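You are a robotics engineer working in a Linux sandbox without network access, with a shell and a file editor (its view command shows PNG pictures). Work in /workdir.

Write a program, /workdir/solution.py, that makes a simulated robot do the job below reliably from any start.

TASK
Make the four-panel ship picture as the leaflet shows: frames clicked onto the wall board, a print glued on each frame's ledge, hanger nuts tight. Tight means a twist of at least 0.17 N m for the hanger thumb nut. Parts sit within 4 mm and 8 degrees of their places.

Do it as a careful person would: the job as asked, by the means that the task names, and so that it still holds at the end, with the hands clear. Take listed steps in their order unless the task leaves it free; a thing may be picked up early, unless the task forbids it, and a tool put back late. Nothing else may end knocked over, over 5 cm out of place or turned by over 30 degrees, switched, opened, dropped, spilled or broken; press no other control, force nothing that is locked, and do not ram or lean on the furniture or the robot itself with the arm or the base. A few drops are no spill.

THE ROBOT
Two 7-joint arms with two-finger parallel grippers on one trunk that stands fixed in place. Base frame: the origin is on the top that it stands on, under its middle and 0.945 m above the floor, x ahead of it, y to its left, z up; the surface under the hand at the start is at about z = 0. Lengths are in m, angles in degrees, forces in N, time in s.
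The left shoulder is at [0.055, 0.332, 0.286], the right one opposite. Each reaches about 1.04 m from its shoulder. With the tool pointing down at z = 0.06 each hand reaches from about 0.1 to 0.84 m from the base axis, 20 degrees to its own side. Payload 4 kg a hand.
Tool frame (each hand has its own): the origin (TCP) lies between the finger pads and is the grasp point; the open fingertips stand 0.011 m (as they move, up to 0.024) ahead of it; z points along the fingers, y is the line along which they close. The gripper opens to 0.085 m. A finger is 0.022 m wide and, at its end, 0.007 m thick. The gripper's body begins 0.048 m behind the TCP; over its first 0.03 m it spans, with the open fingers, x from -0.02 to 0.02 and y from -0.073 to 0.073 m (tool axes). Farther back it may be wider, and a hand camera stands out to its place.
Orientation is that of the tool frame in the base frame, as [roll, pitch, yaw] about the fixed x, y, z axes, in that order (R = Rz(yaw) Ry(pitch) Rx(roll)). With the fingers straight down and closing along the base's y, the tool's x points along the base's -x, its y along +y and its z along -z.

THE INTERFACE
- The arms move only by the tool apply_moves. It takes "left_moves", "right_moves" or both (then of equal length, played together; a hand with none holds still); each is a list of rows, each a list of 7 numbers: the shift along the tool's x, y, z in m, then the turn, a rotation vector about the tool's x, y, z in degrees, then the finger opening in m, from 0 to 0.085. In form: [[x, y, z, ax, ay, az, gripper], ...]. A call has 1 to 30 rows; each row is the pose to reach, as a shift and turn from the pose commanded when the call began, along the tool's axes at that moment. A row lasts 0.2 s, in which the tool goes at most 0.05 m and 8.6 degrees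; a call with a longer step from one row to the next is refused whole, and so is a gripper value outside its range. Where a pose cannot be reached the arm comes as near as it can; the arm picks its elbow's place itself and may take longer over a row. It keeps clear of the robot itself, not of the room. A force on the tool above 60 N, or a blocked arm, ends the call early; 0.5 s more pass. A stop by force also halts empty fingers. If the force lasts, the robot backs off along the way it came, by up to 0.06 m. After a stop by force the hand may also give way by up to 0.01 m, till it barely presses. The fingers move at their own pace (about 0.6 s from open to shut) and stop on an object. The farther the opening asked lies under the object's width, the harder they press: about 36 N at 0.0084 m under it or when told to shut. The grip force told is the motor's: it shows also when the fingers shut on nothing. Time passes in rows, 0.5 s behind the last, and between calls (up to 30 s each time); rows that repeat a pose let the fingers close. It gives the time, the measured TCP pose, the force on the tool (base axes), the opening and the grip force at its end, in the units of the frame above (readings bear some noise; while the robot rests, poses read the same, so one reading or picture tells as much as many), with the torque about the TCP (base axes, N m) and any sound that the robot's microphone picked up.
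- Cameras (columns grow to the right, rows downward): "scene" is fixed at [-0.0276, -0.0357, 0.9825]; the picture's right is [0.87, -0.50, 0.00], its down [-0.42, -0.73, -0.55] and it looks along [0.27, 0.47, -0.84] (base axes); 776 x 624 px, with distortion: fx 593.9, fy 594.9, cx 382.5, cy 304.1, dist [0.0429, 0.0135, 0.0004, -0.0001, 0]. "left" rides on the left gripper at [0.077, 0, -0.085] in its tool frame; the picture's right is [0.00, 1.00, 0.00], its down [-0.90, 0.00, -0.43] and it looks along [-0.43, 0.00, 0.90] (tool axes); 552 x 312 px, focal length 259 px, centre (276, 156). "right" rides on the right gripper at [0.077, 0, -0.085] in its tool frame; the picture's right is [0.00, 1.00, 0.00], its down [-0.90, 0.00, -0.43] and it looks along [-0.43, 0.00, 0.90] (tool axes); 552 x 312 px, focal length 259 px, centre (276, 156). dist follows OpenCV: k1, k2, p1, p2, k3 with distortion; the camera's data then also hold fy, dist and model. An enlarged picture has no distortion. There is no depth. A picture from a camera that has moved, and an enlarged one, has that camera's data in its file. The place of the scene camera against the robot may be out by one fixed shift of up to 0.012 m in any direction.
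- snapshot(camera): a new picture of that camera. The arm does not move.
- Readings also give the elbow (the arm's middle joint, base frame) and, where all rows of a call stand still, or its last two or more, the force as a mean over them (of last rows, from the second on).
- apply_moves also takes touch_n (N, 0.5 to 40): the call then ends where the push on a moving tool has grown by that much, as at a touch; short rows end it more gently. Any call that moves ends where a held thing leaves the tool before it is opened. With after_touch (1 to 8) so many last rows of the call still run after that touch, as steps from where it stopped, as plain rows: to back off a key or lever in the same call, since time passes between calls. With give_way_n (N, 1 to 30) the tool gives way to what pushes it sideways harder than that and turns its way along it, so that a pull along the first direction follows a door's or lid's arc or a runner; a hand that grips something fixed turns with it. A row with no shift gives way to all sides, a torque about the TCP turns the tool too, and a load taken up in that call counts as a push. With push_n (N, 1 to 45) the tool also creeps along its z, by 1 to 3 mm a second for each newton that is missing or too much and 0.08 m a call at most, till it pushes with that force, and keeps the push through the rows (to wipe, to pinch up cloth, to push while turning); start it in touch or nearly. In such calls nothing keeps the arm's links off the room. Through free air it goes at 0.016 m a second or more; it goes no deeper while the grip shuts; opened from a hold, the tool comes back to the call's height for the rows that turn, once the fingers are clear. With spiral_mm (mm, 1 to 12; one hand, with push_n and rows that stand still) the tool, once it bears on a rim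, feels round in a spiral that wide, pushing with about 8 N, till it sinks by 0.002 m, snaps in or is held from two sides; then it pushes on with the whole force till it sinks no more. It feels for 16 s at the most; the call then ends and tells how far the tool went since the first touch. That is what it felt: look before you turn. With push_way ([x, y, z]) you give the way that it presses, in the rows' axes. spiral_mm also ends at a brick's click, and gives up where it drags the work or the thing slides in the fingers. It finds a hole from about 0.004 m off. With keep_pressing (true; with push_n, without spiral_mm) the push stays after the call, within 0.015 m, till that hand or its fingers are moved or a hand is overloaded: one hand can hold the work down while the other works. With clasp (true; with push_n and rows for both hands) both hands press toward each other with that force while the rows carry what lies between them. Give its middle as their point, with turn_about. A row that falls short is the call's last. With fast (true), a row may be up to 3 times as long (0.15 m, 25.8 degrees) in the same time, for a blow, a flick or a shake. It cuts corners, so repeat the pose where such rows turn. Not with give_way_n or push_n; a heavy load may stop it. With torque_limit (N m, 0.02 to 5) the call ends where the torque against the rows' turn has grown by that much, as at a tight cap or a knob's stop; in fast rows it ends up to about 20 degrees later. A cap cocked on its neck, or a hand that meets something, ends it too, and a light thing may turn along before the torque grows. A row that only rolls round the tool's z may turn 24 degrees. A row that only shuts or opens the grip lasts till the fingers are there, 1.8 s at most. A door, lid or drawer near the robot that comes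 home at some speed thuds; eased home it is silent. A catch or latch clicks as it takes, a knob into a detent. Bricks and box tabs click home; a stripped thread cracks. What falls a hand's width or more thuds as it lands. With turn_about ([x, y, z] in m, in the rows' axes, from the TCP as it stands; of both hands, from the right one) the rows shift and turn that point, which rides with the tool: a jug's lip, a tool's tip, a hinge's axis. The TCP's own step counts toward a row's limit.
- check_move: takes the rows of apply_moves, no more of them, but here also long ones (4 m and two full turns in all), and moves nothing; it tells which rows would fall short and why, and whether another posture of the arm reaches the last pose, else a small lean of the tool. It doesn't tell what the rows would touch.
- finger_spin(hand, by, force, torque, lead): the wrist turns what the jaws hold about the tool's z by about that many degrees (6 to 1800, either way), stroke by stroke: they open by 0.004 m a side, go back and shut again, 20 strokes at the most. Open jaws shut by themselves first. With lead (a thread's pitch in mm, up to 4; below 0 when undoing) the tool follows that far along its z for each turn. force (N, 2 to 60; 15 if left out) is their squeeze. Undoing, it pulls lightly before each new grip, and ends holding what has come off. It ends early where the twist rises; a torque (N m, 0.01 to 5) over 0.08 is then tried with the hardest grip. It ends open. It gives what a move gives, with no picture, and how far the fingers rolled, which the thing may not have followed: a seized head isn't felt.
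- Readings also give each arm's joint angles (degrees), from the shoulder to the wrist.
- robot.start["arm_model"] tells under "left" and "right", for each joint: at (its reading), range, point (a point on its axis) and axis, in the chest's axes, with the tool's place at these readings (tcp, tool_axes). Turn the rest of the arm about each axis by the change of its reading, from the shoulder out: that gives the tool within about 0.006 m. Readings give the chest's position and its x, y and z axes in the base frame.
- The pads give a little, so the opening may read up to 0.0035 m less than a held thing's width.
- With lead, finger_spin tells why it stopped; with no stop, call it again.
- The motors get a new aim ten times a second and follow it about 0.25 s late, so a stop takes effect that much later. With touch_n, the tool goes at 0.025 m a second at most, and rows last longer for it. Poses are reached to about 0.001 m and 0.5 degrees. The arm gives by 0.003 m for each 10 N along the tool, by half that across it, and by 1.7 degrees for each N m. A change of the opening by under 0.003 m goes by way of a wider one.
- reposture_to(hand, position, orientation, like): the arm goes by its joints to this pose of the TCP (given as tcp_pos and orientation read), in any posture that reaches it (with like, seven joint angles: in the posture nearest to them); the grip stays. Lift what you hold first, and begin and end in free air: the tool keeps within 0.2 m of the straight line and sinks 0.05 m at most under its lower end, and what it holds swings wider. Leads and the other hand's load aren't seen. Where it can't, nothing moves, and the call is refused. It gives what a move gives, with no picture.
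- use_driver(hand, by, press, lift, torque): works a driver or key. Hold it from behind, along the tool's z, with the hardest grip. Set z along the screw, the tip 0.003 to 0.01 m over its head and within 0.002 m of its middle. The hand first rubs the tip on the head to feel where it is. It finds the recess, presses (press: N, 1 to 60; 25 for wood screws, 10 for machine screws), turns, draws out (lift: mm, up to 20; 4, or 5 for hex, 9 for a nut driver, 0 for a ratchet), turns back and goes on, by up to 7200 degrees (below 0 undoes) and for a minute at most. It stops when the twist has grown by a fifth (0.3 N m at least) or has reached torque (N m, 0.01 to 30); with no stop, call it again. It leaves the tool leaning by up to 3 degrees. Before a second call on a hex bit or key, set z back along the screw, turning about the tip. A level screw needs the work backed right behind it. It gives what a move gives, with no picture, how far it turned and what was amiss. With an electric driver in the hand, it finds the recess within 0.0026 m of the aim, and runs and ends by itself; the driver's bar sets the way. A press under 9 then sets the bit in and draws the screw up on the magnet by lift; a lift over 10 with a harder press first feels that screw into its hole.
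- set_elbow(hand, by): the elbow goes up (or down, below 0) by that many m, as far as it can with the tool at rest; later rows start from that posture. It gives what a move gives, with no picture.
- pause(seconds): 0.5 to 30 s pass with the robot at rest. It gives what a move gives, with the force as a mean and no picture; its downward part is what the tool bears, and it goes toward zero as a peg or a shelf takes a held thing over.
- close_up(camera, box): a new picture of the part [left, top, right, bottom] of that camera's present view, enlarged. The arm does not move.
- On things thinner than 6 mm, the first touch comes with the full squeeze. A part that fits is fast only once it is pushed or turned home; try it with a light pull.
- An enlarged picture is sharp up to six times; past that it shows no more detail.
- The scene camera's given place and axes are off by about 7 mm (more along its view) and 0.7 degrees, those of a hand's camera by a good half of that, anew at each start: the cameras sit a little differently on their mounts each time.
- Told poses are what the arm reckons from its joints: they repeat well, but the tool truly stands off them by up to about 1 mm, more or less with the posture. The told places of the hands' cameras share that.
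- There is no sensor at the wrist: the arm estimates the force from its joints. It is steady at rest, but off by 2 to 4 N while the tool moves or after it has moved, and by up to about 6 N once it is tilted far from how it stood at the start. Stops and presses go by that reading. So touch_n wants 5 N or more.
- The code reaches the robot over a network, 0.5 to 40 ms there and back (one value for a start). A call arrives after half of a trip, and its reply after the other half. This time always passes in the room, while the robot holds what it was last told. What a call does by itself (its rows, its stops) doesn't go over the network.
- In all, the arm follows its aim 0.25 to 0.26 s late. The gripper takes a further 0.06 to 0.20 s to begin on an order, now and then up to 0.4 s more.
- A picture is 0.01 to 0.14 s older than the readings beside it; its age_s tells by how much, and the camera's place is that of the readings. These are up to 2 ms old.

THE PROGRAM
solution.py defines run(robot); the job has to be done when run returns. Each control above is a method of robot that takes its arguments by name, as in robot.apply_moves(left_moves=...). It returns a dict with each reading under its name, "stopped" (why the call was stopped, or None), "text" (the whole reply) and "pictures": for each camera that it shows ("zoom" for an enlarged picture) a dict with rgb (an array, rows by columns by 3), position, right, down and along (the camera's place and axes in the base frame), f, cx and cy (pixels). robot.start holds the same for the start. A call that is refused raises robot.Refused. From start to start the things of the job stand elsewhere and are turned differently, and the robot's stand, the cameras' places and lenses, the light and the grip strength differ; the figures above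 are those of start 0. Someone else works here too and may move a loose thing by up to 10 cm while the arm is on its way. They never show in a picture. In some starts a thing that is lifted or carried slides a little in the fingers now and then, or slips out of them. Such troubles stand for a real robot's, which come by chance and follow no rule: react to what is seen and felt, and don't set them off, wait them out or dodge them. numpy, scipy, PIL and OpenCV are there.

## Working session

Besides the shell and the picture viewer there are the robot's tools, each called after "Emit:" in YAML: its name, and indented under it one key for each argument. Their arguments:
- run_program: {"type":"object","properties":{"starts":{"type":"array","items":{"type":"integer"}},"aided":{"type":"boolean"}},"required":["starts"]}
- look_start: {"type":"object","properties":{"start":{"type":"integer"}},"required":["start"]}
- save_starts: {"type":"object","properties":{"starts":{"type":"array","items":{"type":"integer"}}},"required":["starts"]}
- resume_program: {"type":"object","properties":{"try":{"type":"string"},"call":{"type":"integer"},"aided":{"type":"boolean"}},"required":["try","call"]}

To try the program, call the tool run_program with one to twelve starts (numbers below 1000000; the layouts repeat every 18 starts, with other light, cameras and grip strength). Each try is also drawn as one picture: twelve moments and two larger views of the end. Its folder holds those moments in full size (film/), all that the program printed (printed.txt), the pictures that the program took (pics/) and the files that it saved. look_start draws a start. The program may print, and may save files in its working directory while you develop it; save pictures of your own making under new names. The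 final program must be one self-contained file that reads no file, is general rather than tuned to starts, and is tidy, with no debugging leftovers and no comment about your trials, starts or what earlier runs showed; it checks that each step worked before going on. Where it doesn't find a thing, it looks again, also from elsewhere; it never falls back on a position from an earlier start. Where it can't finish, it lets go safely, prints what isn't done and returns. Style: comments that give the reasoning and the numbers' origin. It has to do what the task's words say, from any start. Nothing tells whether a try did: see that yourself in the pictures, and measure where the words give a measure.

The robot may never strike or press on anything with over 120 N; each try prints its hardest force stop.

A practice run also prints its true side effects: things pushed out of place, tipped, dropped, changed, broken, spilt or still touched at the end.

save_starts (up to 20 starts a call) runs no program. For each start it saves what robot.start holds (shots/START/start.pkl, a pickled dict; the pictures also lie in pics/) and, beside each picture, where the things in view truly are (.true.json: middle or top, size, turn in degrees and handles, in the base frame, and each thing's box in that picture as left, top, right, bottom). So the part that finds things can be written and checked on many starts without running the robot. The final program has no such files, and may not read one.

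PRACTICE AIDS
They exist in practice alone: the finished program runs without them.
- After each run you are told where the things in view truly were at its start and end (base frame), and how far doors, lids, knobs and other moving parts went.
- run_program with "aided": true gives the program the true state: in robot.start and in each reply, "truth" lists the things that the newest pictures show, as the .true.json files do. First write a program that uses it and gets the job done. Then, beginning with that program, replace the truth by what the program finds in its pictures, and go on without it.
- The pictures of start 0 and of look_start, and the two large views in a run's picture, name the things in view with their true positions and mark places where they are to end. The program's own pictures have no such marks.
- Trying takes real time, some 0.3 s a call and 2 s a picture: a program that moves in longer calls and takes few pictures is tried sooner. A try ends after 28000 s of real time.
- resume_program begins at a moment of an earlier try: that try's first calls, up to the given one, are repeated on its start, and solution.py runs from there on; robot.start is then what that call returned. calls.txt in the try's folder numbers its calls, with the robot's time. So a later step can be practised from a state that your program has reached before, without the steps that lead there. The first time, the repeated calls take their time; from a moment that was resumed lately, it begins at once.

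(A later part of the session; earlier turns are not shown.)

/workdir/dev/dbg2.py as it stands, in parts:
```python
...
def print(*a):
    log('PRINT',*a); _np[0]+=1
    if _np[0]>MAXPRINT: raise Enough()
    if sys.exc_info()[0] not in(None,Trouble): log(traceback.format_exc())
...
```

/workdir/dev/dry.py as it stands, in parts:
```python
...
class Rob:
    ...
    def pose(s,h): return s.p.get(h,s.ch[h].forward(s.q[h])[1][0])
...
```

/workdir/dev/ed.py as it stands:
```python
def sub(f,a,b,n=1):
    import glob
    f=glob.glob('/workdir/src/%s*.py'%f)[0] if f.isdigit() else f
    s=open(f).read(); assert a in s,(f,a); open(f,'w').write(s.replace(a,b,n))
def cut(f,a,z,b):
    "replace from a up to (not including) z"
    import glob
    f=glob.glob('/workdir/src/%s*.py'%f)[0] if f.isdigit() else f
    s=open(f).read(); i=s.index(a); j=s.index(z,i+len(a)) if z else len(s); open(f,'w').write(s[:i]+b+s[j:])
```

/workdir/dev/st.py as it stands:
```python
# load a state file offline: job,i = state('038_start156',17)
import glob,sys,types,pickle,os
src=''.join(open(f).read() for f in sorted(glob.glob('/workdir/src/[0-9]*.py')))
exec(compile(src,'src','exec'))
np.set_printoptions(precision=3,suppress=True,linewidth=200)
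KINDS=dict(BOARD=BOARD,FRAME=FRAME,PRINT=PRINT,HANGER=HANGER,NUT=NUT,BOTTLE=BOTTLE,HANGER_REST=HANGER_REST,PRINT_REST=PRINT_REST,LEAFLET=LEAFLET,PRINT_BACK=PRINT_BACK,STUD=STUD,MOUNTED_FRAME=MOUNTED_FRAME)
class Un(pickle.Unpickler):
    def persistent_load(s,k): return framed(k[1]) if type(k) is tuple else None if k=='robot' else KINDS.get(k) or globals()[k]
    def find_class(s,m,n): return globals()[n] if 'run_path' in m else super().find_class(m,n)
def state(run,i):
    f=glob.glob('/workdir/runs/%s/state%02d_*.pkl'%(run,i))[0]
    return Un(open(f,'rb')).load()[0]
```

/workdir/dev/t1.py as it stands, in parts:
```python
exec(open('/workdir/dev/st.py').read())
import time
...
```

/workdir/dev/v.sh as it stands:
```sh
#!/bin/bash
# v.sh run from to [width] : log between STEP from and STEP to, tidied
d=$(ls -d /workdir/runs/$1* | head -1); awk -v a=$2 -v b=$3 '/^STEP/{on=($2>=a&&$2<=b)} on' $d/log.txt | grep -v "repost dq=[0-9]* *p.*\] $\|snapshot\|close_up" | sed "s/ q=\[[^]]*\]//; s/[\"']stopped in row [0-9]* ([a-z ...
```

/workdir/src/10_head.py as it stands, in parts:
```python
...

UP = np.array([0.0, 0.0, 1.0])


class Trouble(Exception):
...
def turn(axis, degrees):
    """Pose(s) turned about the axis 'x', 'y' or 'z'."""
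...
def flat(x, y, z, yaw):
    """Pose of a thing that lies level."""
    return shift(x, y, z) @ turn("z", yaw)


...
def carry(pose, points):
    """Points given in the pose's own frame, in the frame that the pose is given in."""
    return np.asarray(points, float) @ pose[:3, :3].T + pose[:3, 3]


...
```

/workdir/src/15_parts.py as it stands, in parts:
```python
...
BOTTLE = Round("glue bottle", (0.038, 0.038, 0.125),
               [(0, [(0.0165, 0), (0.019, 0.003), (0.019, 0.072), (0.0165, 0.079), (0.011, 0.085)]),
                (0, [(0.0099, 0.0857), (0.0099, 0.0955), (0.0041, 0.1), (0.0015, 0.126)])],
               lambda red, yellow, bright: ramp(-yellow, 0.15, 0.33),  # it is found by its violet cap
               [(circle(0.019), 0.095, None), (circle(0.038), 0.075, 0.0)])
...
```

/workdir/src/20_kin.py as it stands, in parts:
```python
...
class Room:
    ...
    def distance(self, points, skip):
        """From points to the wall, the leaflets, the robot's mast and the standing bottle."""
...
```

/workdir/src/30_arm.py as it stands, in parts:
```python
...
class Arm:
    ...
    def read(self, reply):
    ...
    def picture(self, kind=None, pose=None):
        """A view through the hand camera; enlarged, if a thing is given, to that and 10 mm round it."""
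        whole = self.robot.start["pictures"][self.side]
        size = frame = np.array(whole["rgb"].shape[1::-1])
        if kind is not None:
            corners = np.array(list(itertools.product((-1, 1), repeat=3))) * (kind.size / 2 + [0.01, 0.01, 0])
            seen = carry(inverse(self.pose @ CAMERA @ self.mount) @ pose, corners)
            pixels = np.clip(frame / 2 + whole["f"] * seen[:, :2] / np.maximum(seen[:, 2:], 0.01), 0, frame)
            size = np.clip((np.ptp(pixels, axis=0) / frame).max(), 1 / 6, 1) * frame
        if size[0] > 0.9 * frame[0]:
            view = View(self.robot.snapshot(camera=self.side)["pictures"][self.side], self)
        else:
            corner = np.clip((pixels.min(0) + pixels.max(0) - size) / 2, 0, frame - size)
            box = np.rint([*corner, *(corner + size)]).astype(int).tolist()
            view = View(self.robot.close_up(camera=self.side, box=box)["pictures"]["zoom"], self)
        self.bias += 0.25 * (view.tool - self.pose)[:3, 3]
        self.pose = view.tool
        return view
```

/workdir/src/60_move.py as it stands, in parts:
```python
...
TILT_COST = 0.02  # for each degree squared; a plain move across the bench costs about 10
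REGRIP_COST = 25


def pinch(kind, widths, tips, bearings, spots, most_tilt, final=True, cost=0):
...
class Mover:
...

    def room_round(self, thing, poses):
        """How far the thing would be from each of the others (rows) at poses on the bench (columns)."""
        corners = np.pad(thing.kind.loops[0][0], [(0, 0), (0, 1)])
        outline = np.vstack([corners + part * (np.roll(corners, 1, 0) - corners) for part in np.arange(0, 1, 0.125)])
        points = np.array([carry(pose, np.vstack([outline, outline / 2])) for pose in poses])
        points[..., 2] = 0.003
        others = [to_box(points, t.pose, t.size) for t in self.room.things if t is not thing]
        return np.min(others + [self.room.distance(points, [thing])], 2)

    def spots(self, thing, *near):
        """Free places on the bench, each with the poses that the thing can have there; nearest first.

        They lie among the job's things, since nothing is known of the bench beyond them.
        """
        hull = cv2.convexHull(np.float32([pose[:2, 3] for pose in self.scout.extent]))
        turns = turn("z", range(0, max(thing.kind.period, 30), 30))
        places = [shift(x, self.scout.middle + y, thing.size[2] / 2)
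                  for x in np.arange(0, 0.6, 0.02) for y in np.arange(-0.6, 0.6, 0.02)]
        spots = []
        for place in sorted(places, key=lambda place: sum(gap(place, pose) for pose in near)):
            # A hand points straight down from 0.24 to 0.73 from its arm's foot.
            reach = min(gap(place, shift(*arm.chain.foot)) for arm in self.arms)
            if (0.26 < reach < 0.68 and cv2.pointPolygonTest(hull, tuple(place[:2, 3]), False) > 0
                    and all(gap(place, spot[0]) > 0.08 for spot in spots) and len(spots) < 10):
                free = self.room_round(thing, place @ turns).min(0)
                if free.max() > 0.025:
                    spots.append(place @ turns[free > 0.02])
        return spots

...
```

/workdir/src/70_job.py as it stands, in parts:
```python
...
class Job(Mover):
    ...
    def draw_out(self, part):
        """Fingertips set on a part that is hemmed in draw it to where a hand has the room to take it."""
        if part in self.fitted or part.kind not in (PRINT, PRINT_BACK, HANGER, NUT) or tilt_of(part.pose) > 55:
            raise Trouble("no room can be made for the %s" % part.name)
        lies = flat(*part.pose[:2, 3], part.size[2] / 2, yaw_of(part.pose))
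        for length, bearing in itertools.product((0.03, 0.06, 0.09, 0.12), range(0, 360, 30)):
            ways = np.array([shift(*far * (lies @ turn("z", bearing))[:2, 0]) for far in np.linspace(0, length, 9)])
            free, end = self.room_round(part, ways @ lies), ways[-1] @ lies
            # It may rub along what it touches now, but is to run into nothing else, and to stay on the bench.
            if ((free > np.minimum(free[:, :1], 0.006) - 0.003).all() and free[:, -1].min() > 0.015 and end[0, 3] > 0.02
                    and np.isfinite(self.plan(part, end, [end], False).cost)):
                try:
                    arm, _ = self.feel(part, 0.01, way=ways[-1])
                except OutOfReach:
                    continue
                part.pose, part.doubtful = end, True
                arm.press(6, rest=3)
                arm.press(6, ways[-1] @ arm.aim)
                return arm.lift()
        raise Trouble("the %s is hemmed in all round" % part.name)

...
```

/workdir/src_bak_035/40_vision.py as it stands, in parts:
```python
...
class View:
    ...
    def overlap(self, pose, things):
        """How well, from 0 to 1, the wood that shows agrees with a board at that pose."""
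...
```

Emit:
resume_program:
  try: "042_start202"
  call: 449
  aided: true

```text
start 202: the program ran to its end; ended at 1403 s after 184 calls; force stops 0; side effects: sp rib was pushed out of place; picture: runs/045_start202/film.png
truly, at the start (base frame, m): wall board middle [0.268, 0.5, 0.015], turned -90.0 degrees; rock print middle [0.395, 0.146, 0.021], turned -87.0 degrees; bow print middle [0.232, 0.139, 0.021], turned -87.0 degrees; stern print middle [0.399, 0.057, 0.021], turned -87.0 degrees; wave print middle [0.236, 0.049, 0.021], turned -87.0 degrees; brass wall hanger middle [0.107, 0.683, 0.002], turned 120.0 degrees; brass wall hanger middle [0.1, 0.978, 0.002], turned -106.0 degrees; small box frame middle [0.058, 0.783, 0.011], turned -86.0 degrees; small box frame middle [0.149, 0.884, 0.011], turned -91.0 degrees; small box frame middle [0.416, 0.806, 0.011], turned 85.0 degrees; small box frame middle [0.372, 0.947, 0.011], turned -113.0 degrees; hanger thumb nut middle [0.05, 0.476, 0.007], turned -96.0 degrees; hanger thumb nut middle [0.234, 0.254, 0.007], turned -53.0 degrees; ship picture leaflet middle [0.491, 0.495, 0.133], turned -90.0 degrees; print rest middle [0.315, 0.098, 0.009], turned -87.0 degrees; small glue bottle middle [0.346, 0.243, 0.063], turned -98.0 degrees
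truly, at the end (base frame, m): wall board middle [0.272, 0.501, 0.015], turned -91.0 degrees; rock print middle [0.256, 0.635, 0.034], turned -90.0 degrees; bow print middle [0.256, 0.547, 0.034], turned -90.0 degrees; stern print middle [0.255, 0.457, 0.034], turned -91.0 degrees; wave print middle [0.248, 0.782, 0.003], turned 89.0 degrees; brass wall hanger middle [0.356, 0.608, 0.025], turned -115.0 degrees; brass wall hanger middle [0.1, 0.978, 0.002], turned -106.0 degrees; small box frame middle [0.255, 0.546, 0.025], turned -90.0 degrees; small box frame middle [0.254, 0.457, 0.025], turned -91.0 degrees; small box frame middle [0.256, 0.635, 0.025], turned 89.0 degrees; small box frame middle [0.253, 0.368, 0.025], turned 89.0 degrees; hanger thumb nut middle [0.05, 0.476, 0.007], turned -96.0 degrees; hanger thumb nut middle [0.234, 0.258, 0.007], turned -53.0 degrees; fourth turn button middle [0.286, -0.137, 0.026], turned to 0.0 degrees (shut 0.0, open 110.0); print rest middle [0.315, 0.098, 0.009], turned -87.0 degrees; long walnut moulding middle [0.315, -0.139, 0.011], turned 0.0 degrees
truly, parts that move: second turn button turns from 0 (shut) to 110 (open) degrees: 0 at the start, 0 to 0 on the way, 0 at the end; first turn button turns from 0 (shut) to 110 (open) degrees: 0 at the start, 0 to 0 on the way, 0 at the end; third turn button turns from 0 (shut) to 110 (open) degrees: 0 at the start, 0 to 0 on the way, 0 at the end; fifth turn button turns from 0 (shut) to 110 (open) degrees: 0 at the start, 0 to 0 on the way, 0 at the end; fourth turn button turns from 0 (shut) to 110 (open) degrees: 0 at the start, 0 to 0 on the way, 0 at the end
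```

```bash
cd /workdir; dev/v.sh 045 11 13 230 | grep -a "EXPERIMENT\|TRUE\|~plan\|~expected\|push_n\|~feel\|Trouble\|OutOf\|inspect" | sed "s/'push_way': \[[^]]*\]//"
```

```text
    ~EXPERIMENT wave print [0.222 0.218 0.03 ]
    ~inspect wave print from [236,49,20] True | vs truth [-0.4,0,-0.5] yaw -0.1 tilt 0/0
    ~inspect wave print from [222,218,3] True | vs truth [-0.6,0.1,0.5] yaw 0.5 tilt 12/11
    ~TRUE ('wave print',[0.222,0.218,0.011],-100.0,11)
    ~plan 45.85367049916419
    ~feel high 1.0
  #477 r t=996 4r[0,0,0,0,0,0,10.0] {'push_n': 6,} p=[223.2,217.0,41.3] f=[-1.1,-0.1,6.9] w=9.6 gf=0.0 tz=-0.11 
  #478 r t=1003 30r[-25.2,14.9,5.3,0,0,0,10.0] {'push_n': 6,} p=[195.1,220.8,38.8] f=[3.2,-0.8,6.1] w=9.9 gf=0.3 tz=0.07 
  #479 r t=1010 30r[-25.6,14.8,4.4,-0.1,-0.1,0,10.0] {'push_n': 6,} p=[163.9,226.0,31.4] f=[-0.1,1.2,2.8] w=9.9 gf=0.4 tz=-0.02 
  #480 r t=1016 30r[-26.2,14.4,0.5,0,0,0,10.0] {'push_n': 6,} p=[136.7,232.0,31.5] f=[3.7,-0.4,6.4] w=9.6 gf=0.1 tz=-0.15 
  #481 r t=1023 30r[-25.6,14.7,-3.5,-0.3,-0.1,0,10.0] {'push_n': 6,} p=[107.3,236.6,31.3] f=[3.1,-0.2,5.2] w=9.9 gf=0.0 tz=-0.14 
  #482 r t=1025 11r[-4.0,1.5,-9.4,0.2,0,0,10.0] {'push_n': 6,} p=[103.9,235.9,31.3] f=[1.1,0.5,3.4] w=9.9 gf=0.4 tz=-0.23 
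    ~expected [0.103  0.2378 0.0025]
    ~inspect wave print from [103,238,2] True | vs truth [0.8,1.4,-0.5] yaw 0.1 tilt 0/0
    ~TRUE ('wave print',[0.109,0.238,0.003],-109.0,0)
    ~plan inf
    ~EXPERIMENT wave print [0.14 0.58 0.05]
    ~inspect wave print from [110,239,2] True | vs truth [0.9,1.5,-0.5] yaw 0.1 tilt 0/0
    raise Trouble("the %s is not where it was" % thing.name)
<run_path>.Trouble: the wave print is not where it was
    ~EXPERIMENT wave print [0.25  0.695 0.05 ]
    ~inspect wave print from [112,237,2] True | vs truth [0.6,0.3,-0.5] yaw 0.6 tilt 0/0
    ~inspect wave print from [250,695,3] True | vs truth [0,0.5,-0.5] yaw 0.4 tilt 19/19
    ~TRUE ('wave print',[0.248,0.7,0.012],90.0,19)
    ~plan inf
    ~feel high 3.9
  #527 l t=1108 4r[0,0,0,0,0,0,10.0] {'push_n': 6,} p=[248.1,701.4,42.3] f=[1.0,1.0,5.7] w=10.9 gf=0.7 tz=0.16 
  #528 l t=1114 30r[-29.7,0,-0.1,0,0,0,10.0] {'push_n': 6,} p=[248.4,730.2,29.6] f=[1.3,-4.2,6.3] w=10.4 gf=0.1 tz=0.08 
  #529 l t=1121 30r[-29.1,0.2,-6.1,0,0,0,10.0] {'push_n': 6,} p=[247.8,760.1,29.4] f=[1.0,-2.9,4.7] w=10.4 gf=0.0 tz=0.0 
  #530 l t=1128 30r[-27.6,0.1,-11.4,-0.1,0,0,10.0] {'push_n': 6,} p=[247.6,787.0,29.5] f=[1.5,-4.4,5.6] w=10.4 gf=0.1 tz=0.0 
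  #531 l t=1131 14r[-4.4,0.1,-12.8,0,0,0,10.0] {'push_n': 6,} p=[247.1,791.4,29.5] f=[1.5,-2.2,4.2] w=10.4 gf=0.1 tz=0.07 
    ~expected [0.2473 0.7905 0.0025]
    ~inspect wave print from [247,790,2] True | vs truth [0.1,0.5,-0.5] yaw 0.1 tilt 0/0
    ~TRUE ('wave print',[0.248,0.782,0.003],89.0,0)
    ~plan inf
    ~EXPERIMENT hanger [0.155 0.56  0.012]
    ~inspect hanger from [109,681,2] True | vs truth [-0.3,1.0,0.0] yaw 0.6 tilt 0/0
    ~inspect hanger from [155,560,3] True | vs truth [-0.3,0.6,0.0] yaw 0.1 tilt 0/0
    ~TRUE ('brass wall hanger',[0.155,0.559,0.002],180.0,0)
    ~plan inf
    ~feel high -0.3
  #557 l t=1180 4r[0,0,0,0,0,0,10.0] {'push_n': 6,} p=[155.0,561.9,30.0] f=[0.7,-0.6,5.8] w=9.9 gf=0.0 tz=0.04 
  #558 l t=1187 30r[0,30.0,0.1,0,0,0,10.0] {'push_n': 6,} p=[124.4,561.4,29.7] f=[3.2,-0.8,3.3] w=9.9 gf=0.6 tz=0.08 
    ~expected [0.1247 0.5595 0.002 ]
    ~inspect hanger from [125,560,2] True | vs truth [-0.6,0.6,0.0] yaw 0.0 tilt 0/0
    ~TRUE ('brass wall hanger',[0.131,0.558,0.002],-179.0,0)
    ~plan 18.514532479122646
    ~EXPERIMENT hanger [0.36 0.62 0.05]
    ~inspect hanger from [130,559,2] True | vs truth [-0.5,0.5,0.0] yaw 0.3 tilt 0/0
    ~inspect hanger from [361,620,3] False | vs truth [4.6,11.7,-22.0] yaw 175.2 tilt 0/108
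    ~inspect hanger from [355,602,2] False | vs truth [-0.8,-5.8,-23.0] yaw -7.3 tilt 0/108
    ~inspect hanger from [354,605,2] False | vs truth [-2.4,-3.2,-23.0] yaw -7.3 tilt 0/108
    ~inspect hanger from [48,475,2] False | vs truth [-2.0,-0.8,-5.0] yaw -147.1 tilt 0/0
    ~inspect hanger from [48,473,2] False | vs truth [-2.0,-2.6,-5.0] yaw -151.0 tilt 0/0
    ~inspect hanger from [368,615,2] False | vs truth [12.0,6.6,-23.0] yaw 4.4 tilt 0/108
    ~inspect hanger from [355,624,2] False | vs truth [-0.8,16.4,-23.0] yaw 12.2 tilt 0/108
    ~TRUE ('brass wall hanger',[0.356,0.608,0.025],-115.0,108)
    ~plan inf
    job.draw_out(t); log('    ~expected',t.pose[:3,3]); job.scout.seek(t); tru(t); log('    ~plan',job.plan(t,t.pose,[flat(.2,.85,.0025,0)],False).cost)
    raise Trouble("the %s is hemmed in all round" % part.name)
<run_path>.Trouble: the hanger is hemmed in all round
```

```bash
cd /workdir; cat > /tmp/e.py <<'E'
exec(open('dev/ed.py').read())
cut('60','    def room_round(self','    def spots(self','''    def room_round(self, thing, poses):
        """How far the thing would be from each of the others (rows) at those poses (columns), seen from above.

        That is the widest gap between the two along any level direction; below 0 they overlap.
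        """
        def front(pose, size, ways):
            return pose[..., :3, 3] @ ways.T + np.abs(ways @ pose[..., :3, :3]) @ size / 2

        own = front(poses, thing.size, COMPASS)
        others = [-(own + front(t.pose, t.size, -COMPASS)).min(1) for t in self.room.things if t is not thing]
        corners = np.array([carry(pose, CORNERS * thing.size / 2) for pose in poses])
        return np.array(others + [self.room.distance(corners, [thing]).min(1)])

''')
sub('60','REGRIP_COST = 25\n','REGRIP_COST = 25\nCOMPASS = turn("z", range(360))[:, :3, 0]\n')
sub('10','UP = np.array([0.0, 0.0, 1.0])\n','UP = np.array([0.0, 0.0, 1.0])\nCORNERS = np.array(list(itertools.product((-1, 1), repeat=3)))\n')
sub('30','corners = np.array(list(itertools.product((-1, 1), repeat=3))) * (','corners = CORNERS * (')
sub('70','(0.03, 0.06, 0.09, 0.12), range(0, 360, 30)','(0.03, 0.06, 0.1, 0.15, 0.2), range(0, 360, 15)')
sub('70','np.linspace(0, length, 9)','np.linspace(0, length, 15)')
sub('70','but is to run into nothing else, and to stay','but is to push nothing along, and to stay')
E
python /tmp/e.py; grep -n "product((-1, 1)" src/*.py; cat > /tmp/t.py <<'E'
exec(open('/workdir/dev/st.py').read())
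import time
job=state('042_start202',11)
p=[t for t in job.room.things if t.name=='wave print'][0]
class Stop(Exception): pass
F=Job.feel
def feel(self,part,op,y=0,way=None):
    for a in self.arms: a.park=a.travel=a.line=a.creep=lambda *a,**k:0
    F(self,part,op,y,way); print('way',way[:3,3]); raise Stop
Job.feel=feel
for P in (flat(.222,.218,.01,-96)@turn('y',15),flat(.248,.7,.012,90)@turn('y',19),flat(.16,.58,.02,0)@turn('y',-25),flat(.25,.5,.039,30),flat(.3,.3,.02,90)@turn('y',25),flat(.3,.1,.02,30)):
    p.pose=P; t0=time.time()
    try: job.draw_out(p)
    except (Stop,Trouble) as e: print(P[:3,3],repr(e),time.time()-t0)
t0=time.time(); s=job.spots(p,p.pose); print(time.time()-t0,[(x[0][:2,3].round(2).tolist(),len(x)) for x in s])
b=[t for t in job.room.things if t.kind is BOTTLE][0]
t0=time.time(); s=job.spots(b,b.pose); print(time.time()-t0,[(x[0][:2,3].round(2).tolist(),len(x)) for x in s])
E
OMP_NUM_THREADS=1 python /tmp/t.py
```

```text
src/10_head.py:16:CORNERS = np.array(list(itertools.product((-1, 1), repeat=3)))
way [-0.149  0.016  0.   ]
[0.222 0.218 0.01 ] Stop() 0.3482847213745117
[0.248 0.7   0.012] Trouble('the wave print is hemmed in all round') 0.07185578346252441
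way [-0.058 -0.016  0.   ]
[0.16 0.58 0.02] Stop() 0.15480518341064453
way [-0.2  0.   0. ]
[0.25  0.5   0.039] Stop() 0.1691901683807373
[0.3  0.3  0.02] Trouble('the wave print is hemmed in all round') 0.07436108589172363
[0.3  0.1  0.02] Trouble('the wave print is hemmed in all round') 0.0740966796875
0.16560006141662598 [([0.1, 0.76], 2), ([0.38, 0.8], 2), ([0.18, 0.8], 2), ([0.3, 0.82], 1), ([0.1, 0.84], 6), ([0.24, 0.88], 6), ([0.36, 0.88], 6), ([0.16, 0.9], 3), ([0.3, 0.94], 6), ([0.22, 0.96], 6)]
0.11943602561950684 [([0.34, 0.24], 1), ([0.12, 0.6], 1), ([0.4, 0.76], 1), ([0.14, 0.76], 1), ([0.32, 0.8], 1), ([0.24, 0.8], 1), ([0.4, 0.84], 1), ([0.16, 0.84], 1), ([0.08, 0.82], 1), ([0.32, 0.88], 1)]
```

```bash
cd /workdir; cat src/40_vision.py; cat src/[0-9]*.py > /tmp/all.py; awk 'length>120{print FILENAME": "FNR": "length}' src/*.py; python - <<'E'
import ast,re
s=open('/tmp/all.py').read(); t=ast.parse(s)
names=set()
for n in ast.walk(t):
    if isinstance(n,(ast.FunctionDef,ast.ClassDef)): names.add(n.name)
    if isinstance(n,ast.Name) and isinstance(n.ctx,ast.Store): names.add(n.id)
    if isinstance(n,ast.Attribute) and isinstance(n.ctx,ast.Store): names.add(n.attr)
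    if isinstance(n,ast.alias): names.add(n.asname or n.name)
    if isinstance(n,ast.arg): names.add(n.arg)
print([n for n in names if len(re.findall(r'\b%s\b'%re.escape(n),s))<2])
# unused locals
for f in ast.walk(t):
    if isinstance(f,ast.FunctionDef):
        st={n.id for n in ast.walk(f) if isinstance(n,ast.Name) and isinstance(n.ctx,ast.Store)}|{a.arg for a in f.args.args}
        ld={n.id for n in ast.walk(f) if isinstance(n,ast.Name) and isinstance(n.ctx,ast.Load)}
        if st-ld-{'_','self'}: print(f.name,st-ld-{'_','self'})
E
wc /tmp/all.py
```

```text
# ---------------------------------------------------------------- reading pictures

def nudge(step):
    """Pose of a shift and a rotation vector, six numbers."""
    return pose_of(step[:3], cv2.Rodrigues(np.radians(step[3:]))[0])


def level_axes(pose):
    """A thing's own axes as rows, the most upright one last."""
    return np.roll(np.eye(3), np.abs(pose[2, :3]).argmax() + 1, 1)


# How far a fit may be expected to change a pose: shifts along and turns about those axes.
SLIDING = np.array([0.01, 0.01, 0, 0, 0, 10])
RESTING = np.array([0.01, 0.01, 0.001, 2, 2, 10])  # the camera's own error is allowed for
LOOSE = np.array([0.01, 0.01, 0.01, 10, 10, 10])


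def finger_boxes(tool, opening):
    """Boxes (pose, size) round the pads and their links, with 3 mm to spare."""
    half, tip = opening / 2, tip_ahead(opening)
    return [(tool @ shift(0, side * y, z), size) for side in (1, -1) for y, z, size in (
        (half + 0.005, tip - 0.025, (0.028, 0.015, 0.056)), (half + 0.022, tip - 0.065, (0.04, 0.055, 0.06)))]


class Match:
    """Points on a thing's edges, and the lines in one picture that they were found on."""

    def __init__(self, view, points, weights, pixels, across, scale):
        self.view, self.points, self.weights, self.pixels, self.across = view, points, weights, pixels, across
        self.scale = scale  # pixels a metre

    def misses(self, pose, mount=None):
        return ((self.view.pixels(carry(pose, self.points), mount) - self.pixels) * self.across).sum(1)

    def errors(self, pose, mount=None):
        """Weighted misses, less what is let off.

        The arm's own error shifts a whole picture by some 0.3 mm, and by as much a thing seems to swell or
        shrink, as the light picks out the one or the other edge of its chamfers.
        """
        errors = self.misses(pose, mount) * self.weights
        slopes = np.c_[self.across, np.ones(len(errors))] * self.weights[:, None] * 0.0003 * self.scale
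        slip = np.linalg.solve(slopes.T @ slopes + np.eye(3), slopes.T @ errors)
        return np.r_[errors - slopes @ slip, slip]


# share is that of the thing's edges that were found at the pose; merit also weighs how strong they are.
Fit = namedtuple("Fit", "matches pose share merit", defaults=([], None, 0.0, 0.0))


def best_of(fits):
    return max(fits, key=lambda fit: fit.merit, default=Fit())


def adjust(matches, pose, freedom):
    """The pose near the given one that fits the matches best."""
    def errors(step):
        moved = pose @ nudge(step * freedom)
        return np.concatenate([step] + [m.errors(moved) for m in matches])

    return pose @ nudge(least_squares(errors, np.zeros(6), method="lm").x * freedom)


class View:
    """A picture of a hand camera."""

    def __init__(self, picture, arm):
        self.rgb = picture["rgb"].astype(np.float32)
        axes = Rotation.from_matrix(np.column_stack([picture[k] for k in ("right", "down", "along")]))
        self.told = pose_of(picture["position"], axes.as_matrix())
        self.focal, self.centre = picture["f"], np.array([picture["cx"], picture["cy"]]) - 0.5
        self.arm, self.tool = arm, self.told @ inverse(CAMERA)
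        self.fingers = finger_boxes(self.tool, arm.opening)
        self.load = [] if arm.held is None else [(self.tool @ arm.held.pose, arm.held.size + 0.006)]

    @property
    def eye(self):
        return (self.told @ self.arm.mount)[:3, 3]

    def pixels(self, points, mount=None):
        seen = carry(inverse(self.told @ (self.arm.mount if mount is None else mount)), points)
        return self.centre + self.focal * seen[..., :2] / np.maximum(seen[..., 2:], 1e-3)

    def sample(self, image, pixels):
        pixels = pixels.astype(np.float32)
        return cv2.remap(image, pixels[..., 0], pixels[..., 1], cv2.INTER_LINEAR, borderMode=cv2.BORDER_REPLICATE)

    def shows(self, points, things=()):
        """Whether points are in the picture, and hidden neither by the hand nor by the things."""
        pixels = self.pixels(points)
        shown = ((pixels > 2) & (pixels < np.array(self.rgb.shape[1::-1]) - 3)).all(-1)
        for pose, size in self.fingers + self.load + [(t.pose, t.size - 0.001) for t in things]:
            eye = carry(inverse(pose), self.eye)
            way = carry(inverse(pose), points) - eye + 1e-9
            a, b = ((side * np.array(size) / 2 - eye) / way for side in (-1, 1))
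            shown &= np.maximum(np.minimum(a, b).max(-1), 0) > np.minimum(np.maximum(a, b).min(-1), 1)
        return shown

    def hues(self, rgb):
        """Red - green, green - blue and brightness, all against the bench's colour."""
        rgb = (rgb + 4) / self.arm.tint
        bright = rgb.mean(-1)
        return (rgb[..., 0] - rgb[..., 1]) / bright, (rgb[..., 1] - rgb[..., 2]) / bright, bright

    def colours(self, points):
        return self.hues(self.sample(self.rgb, self.pixels(points)))

    def plan(self, z, step, things=()):
        """A level grid of points over the bench, and which of them show something else than the things."""
        x, y = np.meshgrid(np.arange(-0.08, 0.66, step), self.eye[1] + np.arange(-0.4, 0.4, step))
        points = np.dstack([x, y, np.full(x.shape, z)])
        return points, self.shows(self.eye + (points - self.eye) * self.eye[2] / (self.eye[2] - z), things)

    def bench_colour(self):
        """The commonest hue at the bench's height is the bench's own."""
        points, shown = self.plan(0, 0.008)
        rgb = self.sample(self.rgb, self.pixels(points))[shown] + 4
        hue = np.diff(np.log(rgb))
        count = (norm(hue[:, None] - hue[None, ::11]) < 0.03).sum(0)
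        return np.median(rgb[norm(hue - hue[::11][count.argmax()]) < 0.04], 0)

    def candidates(self, kind, things):
        """(contrast, pose) wherever a patch of the kind's shape and colour stands out, best first."""
        step = np.clip(kind.radius / 20, 0.0016, 0.005)
        points, shown = self.plan(kind.rests_at + kind.loops[0][1], step, things)
        rating = kind.colour(*self.colours(points))
        rating = np.where(shown, rating, np.median(rating[shown])).astype(np.float32)
        half = int((kind.radius + 0.012) / step) + 1
        rating = cv2.copyMakeBorder(rating, *[half] * 4, cv2.BORDER_CONSTANT, value=float(np.median(rating)))
        yaws = np.arange(0, kind.period, np.clip(np.degrees(1.2 * step / kind.radius), 1.5, 15))
        contrast = []
        for yaw in yaws:
            patch, around = np.zeros((2, 2 * half + 1, 2 * half + 1), np.uint8)
            for i, (corners, _, _) in sorted(enumerate(kind.loops), key=lambda l: -np.ptp(l[1][0])):
                outline = np.int32((corners @ turn("z", yaw)[:2, :2].T / step + half) * 16)
                cv2.fillPoly(patch, [outline], int(i == 0), shift=4)
            around = cv2.dilate(patch, np.ones((3, 3)), iterations=int(0.008 / step) + 1) - patch
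            contrast.append(cv2.matchTemplate(rating, np.float32(patch / patch.sum() - around / around.sum()), cv2.TM_CCORR))
        best = np.max(contrast, 0)
        peaks = np.argwhere((best == ndimage.maximum_filter(best, int(kind.size[:2].min() / step))) & (best > 0.3))
        return sorted(((best[i, j], flat(*points[i, j, :2], kind.rests_at + kind.size[2] / 2,
                                         yaws[np.argmax([c[i, j] for c in contrast])]))
                       for i, j in peaks), key=lambda c: -c[0])

    def edges(self, kind, pose, things):
        """Points, directions and worth of the thing's edges that show, in its own frame."""
        edges = kind.edges(carry(inverse(pose), self.eye), self.focal)
        shown = self.shows(carry(pose, edges[0]), things)
        return [each[shown] for each in edges]

    def profiles(self, kind, pose, reach, things):
        """Samples across the thing's visible edges, as far as reach to each side.

        Gives the edge points as a Match, the offsets in pixels and the contrast at each of them.
        """
        points, tangents, worth = self.edges(kind, pose, things)
        if len(points) < 12:
            raise Trouble("the %s is not in sight" % kind.name)
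        pixels = self.pixels(carry(pose, points))
        along = self.pixels(carry(pose, points + 1e-4 * tangents)) - pixels
        across = along[:, ::-1] * [1, -1] / norm(along)[:, None]
        scale = self.focal / np.median(norm(carry(pose, points) - self.eye))
        step = max(reach * scale / 15, 0.25)
        blur = max(min(step, kind.blur * scale), 0.8)
        fine = int(np.ceil(step / blur))  # samples a step; the strongest around a step stands for it
        offsets = np.arange(-15 * fine, 15 * fine + 1) * step / fine
        colours = self.sample(cv2.GaussianBlur(self.rgb, (0, 0), blur),
                              pixels[:, None] + offsets[:, None] * across[:, None])
        colours = ndimage.gaussian_filter1d(colours, 0.5 / step, axis=1, mode="nearest") if step < 1 else colours
        contrast = norm(np.gradient(colours, step / fine / blur, axis=1)) / (colours.mean((1, 2))[:, None] + 40)
        if kind is PRINT and reach > 0.004:  # waves and the rest's rim look like its ends: go by where the blue begins
            blue = np.gradient(printed(*self.hues(colours)), step / fine / blur, axis=1)
            contrast = 0.04 * np.tanh(contrast / 0.1) + 0.3 * np.maximum(blue, 0)
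        contrast = ndimage.maximum_filter1d(contrast, int(1.5 * fine) | 1, axis=1)
        return Match(self, points, worth, pixels, across, scale), offsets[::fine], contrast[:, ::fine]

    def search(self, kind, pose, reach, freedom, things, plane, rivals):
        """Tries all shifts and turns within reach, which does not get caught on single wrong edges.

        It runs along the first two rows of plane, in the thing's frame, and about the third; or else in the
        level and in depth. Gives the best pose, and up to so many rivals: a frame's rim and ledge also fit
        fairly well on one another.
        """
        sight, deep = carry(inverse(pose), self.eye), plane is None and freedom[:3].min() > RESTING[2]
        axes = level_axes(pose) if plane is None else plane
        steps = np.c_[np.vstack([axes[:2], 0 * UP, 3 * sight / norm(sight)]),
                      np.outer([0, 0, np.degrees(1 / kind.radius), 0], axes[2])] * (freedom > 0) * reach / 9
        grid = np.array(list(itertools.product(range(-9, 10), range(-9, 10), range(-5, 6),
                                               range(-3, 4) if deep else [0])), np.float32)
        match, offsets, contrast = self.profiles(kind, pose, 1.5 * reach, things)
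        few = np.arange(0, len(contrast), len(contrast) // 150 + 1)
        slopes = np.float32([match.misses(pose @ nudge(s))[few] for s in steps] / (offsets[1] - offsets[0]))
        index = np.clip(np.rint(grid @ slopes).astype(np.int32) + 15, 0, 30)
        score = np.tanh(contrast / 0.08)[few, index] @ np.sqrt(match.weights[few]) * (1 - 0.002 * norm(grid))
        poses, enough = [], 0.88 * score.max()
        while len(poses) < rivals + 1 and score.max() >= enough:
            best = grid[score.argmax()]
            poses.append(pose @ nudge(best @ steps))
            score[norm((grid - best)[:, :2] @ steps[:2, :3]) < max(0.003, reach / 3)] = -1
        if reach / 3 < max(0.001, 1.5 / match.scale):
            return poses
        return [self.search(kind, pose, reach / 3, freedom, things, plane, 0)[0] for pose in poses]

    def refine(self, kind, pose, freedom, things):
        """Each point goes to the clearest edge close by, and outliers count less and less."""
        for reach in (0.004, 0.002, 0.001, 0.0005):
            match, offsets, contrast = self.profiles(kind, pose, reach, things)
            left, middle, right = contrast[:, :-2], contrast[:, 1:-1], contrast[:, 2:]
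            clear = np.tanh(middle / 0.07) * (middle > left) * (middle >= right)
            near = 1 / (1 + (4 * offsets[1:-1] / offsets[-1]) ** 2)
            at = np.arange(len(clear)), (clear * near).argmax(1)
            bend = np.minimum(left - 2 * middle + right, -1e-9)[at]
            found = offsets[1:-1][at[1]] + (offsets[1] - offsets[0]) * np.clip((left - right)[at] / bend / 2, -1, 1)
            match.pixels = match.pixels + found[:, None] * match.across
            # Neighbouring points err together: a picture counts as 30 of them, each good to half a pixel.
            worth = match.weights
            match.weights = worth * clear[at] * near[at[1]] * 2 * np.sqrt(30 / max(worth.sum(), 60))
            pose = adjust([match], pose, freedom)
        close = np.abs(match.misses(pose)) < max(1.25, 0.00025 * match.scale)  # the chamfers leave that much doubt
        good = close & (clear[at] > 0) & (middle[at] > kind.faintest)
        # Short edges tell as much as long ones: a point counts the less, the more others run the same way.
        worth = worth / ((match.across @ match.across.T) ** 2 @ worth + 0.05 * worth.sum())
        return Fit([match], pose, *np.average([good, good * np.tanh(middle[at] / 0.15)], 1, worth))

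    def match(self, kind, pose, reach, freedom=LOOSE, things=(), plane=None):
        """The Fit of a thing's edges, within reach of where the pose has them."""
        freedom = (freedom.reshape(2, 3) @ level_axes(pose)).ravel()
        freedom[5] *= not isinstance(kind, Round)  # its turn does not show
        guesses = self.search(kind, pose, reach, freedom, things, plane, 2)
        return best_of(self.refine(kind, guess, freedom, things) for guess in guesses)

    @cached_property
    def features(self):
        """Pixels that can be told again in other pictures, and their looks."""
        grey = cv2.cvtColor(np.uint8(255 * (self.rgb / 255) ** 0.6), cv2.COLOR_RGB2GRAY)  # the prints are dark
        keys, looks = cv2.SIFT_create(contrastThreshold=0.015, enable_precise_upscale=True).detectAndCompute(grey, None)
        return np.reshape([key.pt for key in keys], (-1, 2)), looks if keys else np.zeros((0, 128), np.float32)

    def marks(self, pose):
        """The features on the print that lies there, as points in its own frame, and their looks."""
        pixels, looks = self.features
        camera = inverse(pose) @ self.told @ self.arm.mount
        rays = np.c_[pixels - self.centre, np.full(len(pixels), self.focal)] @ camera[:3, :3].T
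        points = camera[:3, 3] + rays * (PRINT.size[2] / 2 - camera[2, 3]) / rays[:, 2:]
        on_it = (np.abs(points[:, :2]) < PRINT.size[:2] / 2 - 0.003).all(1) & self.shows(carry(pose, points))
        return points[on_it], looks[on_it]

    def trace(self, marks):
        """Finds a print by the marks of its picture, however it lies. Gives the match and the pose."""
        pixels, looks = self.features
        pairs = [(points[best.queryIdx], pixels[best.trainIdx])
                 for points, known in marks if len(points) and len(pixels) > 1
                 for best, second in cv2.BFMatcher().knnMatch(known, looks, 2) if best.distance < 0.8 * second.distance]
        if len(pairs) < 10:
            raise Trouble("the print's picture does not show")
        points, pixels = (np.array(each) for each in zip(*pairs))
        mapping, agree = cv2.findHomography(points[:, :2], pixels, cv2.RANSAC, 2.5, maxIters=10000)
        agree = [] if mapping is None else agree.ravel() > 0
        points, pixels = points[agree], pixels[agree]
        if len(np.unique(np.rint(pixels / 4), axis=0)) < 8:
            raise Trouble("too little of the print's picture shows")
        _, axis, place = cv2.solvePnP(points, (pixels - self.centre) / self.focal, np.eye(3), None, flags=cv2.SOLVEPNP_SQPNP)
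        pose = self.told @ self.arm.mount @ pose_of(place.ravel(), cv2.Rodrigues(axis)[0])
        # A point is as good as two edges that cross; like these, all of them count as 30.
        match = Match(self, points.repeat(2, 0), np.full(2 * len(points), np.sqrt(30 / max(len(points), 30))),
                      pixels.repeat(2, 0), np.tile(np.eye(2), (len(points), 1)), self.focal / norm(place.ravel()))
        if np.abs(match.misses(pose)).mean() > 1.5:
            raise Trouble("the print's marks do not agree")
        return match, pose

    def locate(self, thing, pose, reach, freedom=LOOSE, things=(), plane=None):
        """Like match, but a print whose picture is known is found by that, and what is out of sight fits nothing."""
        try:
            if not thing.traceable:
                return self.match(thing.kind, pose, reach, freedom, things, plane)
            marks, pose = self.trace(thing.marks)
            matches = [marks] + self.match(thing.kind, pose, 0.001, LOOSE / 10, things).matches
            return Fit(matches, adjust(matches, pose, LOOSE), 1.0, 1.0)
        except Trouble:
            return Fit(pose=pose)

    def motif(self, pose):
        """Which print lies there, and its pose with y to the sky, which is smoother and darker than the sea."""
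        x, y = np.meshgrid(np.linspace(-0.025, 0.025, 13), np.linspace(-0.06, 0.06, 30))
        red, yellow, bright = self.colours(carry(pose, np.dstack([x, y, np.full(x.shape, 0.0025)])))
        red, blue = red * bright, -yellow * bright  # glare adds white, which leaves these as they are
        surf = np.abs(np.diff(bright, 2, axis=0)) * bright[1:-1]
        if surf[:10].mean() < surf[-10:].mean():
            pose, blue = pose @ turn("z", 180), blue[::-1]
        # The ship covers 34 % of the stern print and 12 % of the bow print. The middle of the wave print
        # is as blue as its sky, that of the rock print a third as blue.
        sky = np.median(blue[19:])
        ship, grey = (red > 0.3 * sky).mean(), np.median(blue[10:17]) < 0.7 * sky
        return ("stern" if ship > 0.22 else "bow" if ship > 0.05 else "rock" if grey else "wave") + " print", pose

    def dabs(self, pose):
        """How many white dabs show on the long ledges of the frame that lies there."""
        x, y = np.meshgrid((-0.0265, 0.0265), np.arange(-0.066, 0.066, 0.001))
        points = carry(pose, np.dstack([x, y, np.full(x.shape, 0.008)]))
        bright = self.colours(points)[2]
        white = (bright - ndimage.grey_opening(bright, (16, 1)) > 0.25) & self.shows(points)
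        return ndimage.label(ndimage.binary_opening(white, np.ones((4, 1))), [[0, 1, 0]] * 3)[1]
src/15_parts.py: 23: 129
src/30_arm.py: 123: 134
src/40_vision.py: 141: 125
src/40_vision.py: 265: 125
src/50_scout.py: 142: 122
src/50_scout.py: 186: 121
src/50_scout.py: 188: 121
src/50_scout.py: 229: 122
src/50_scout.py: 232: 124
src/60_move.py: 24: 123
src/70_job.py: 126: 123
src/70_job.py: 136: 123
[]
wooden {'bright'}
brassy {'bright', 'red'}
printed {'bright'}
edges {'focal'}
edges {'focal'}
  2139  14767 116483 /tmp/all.py
```

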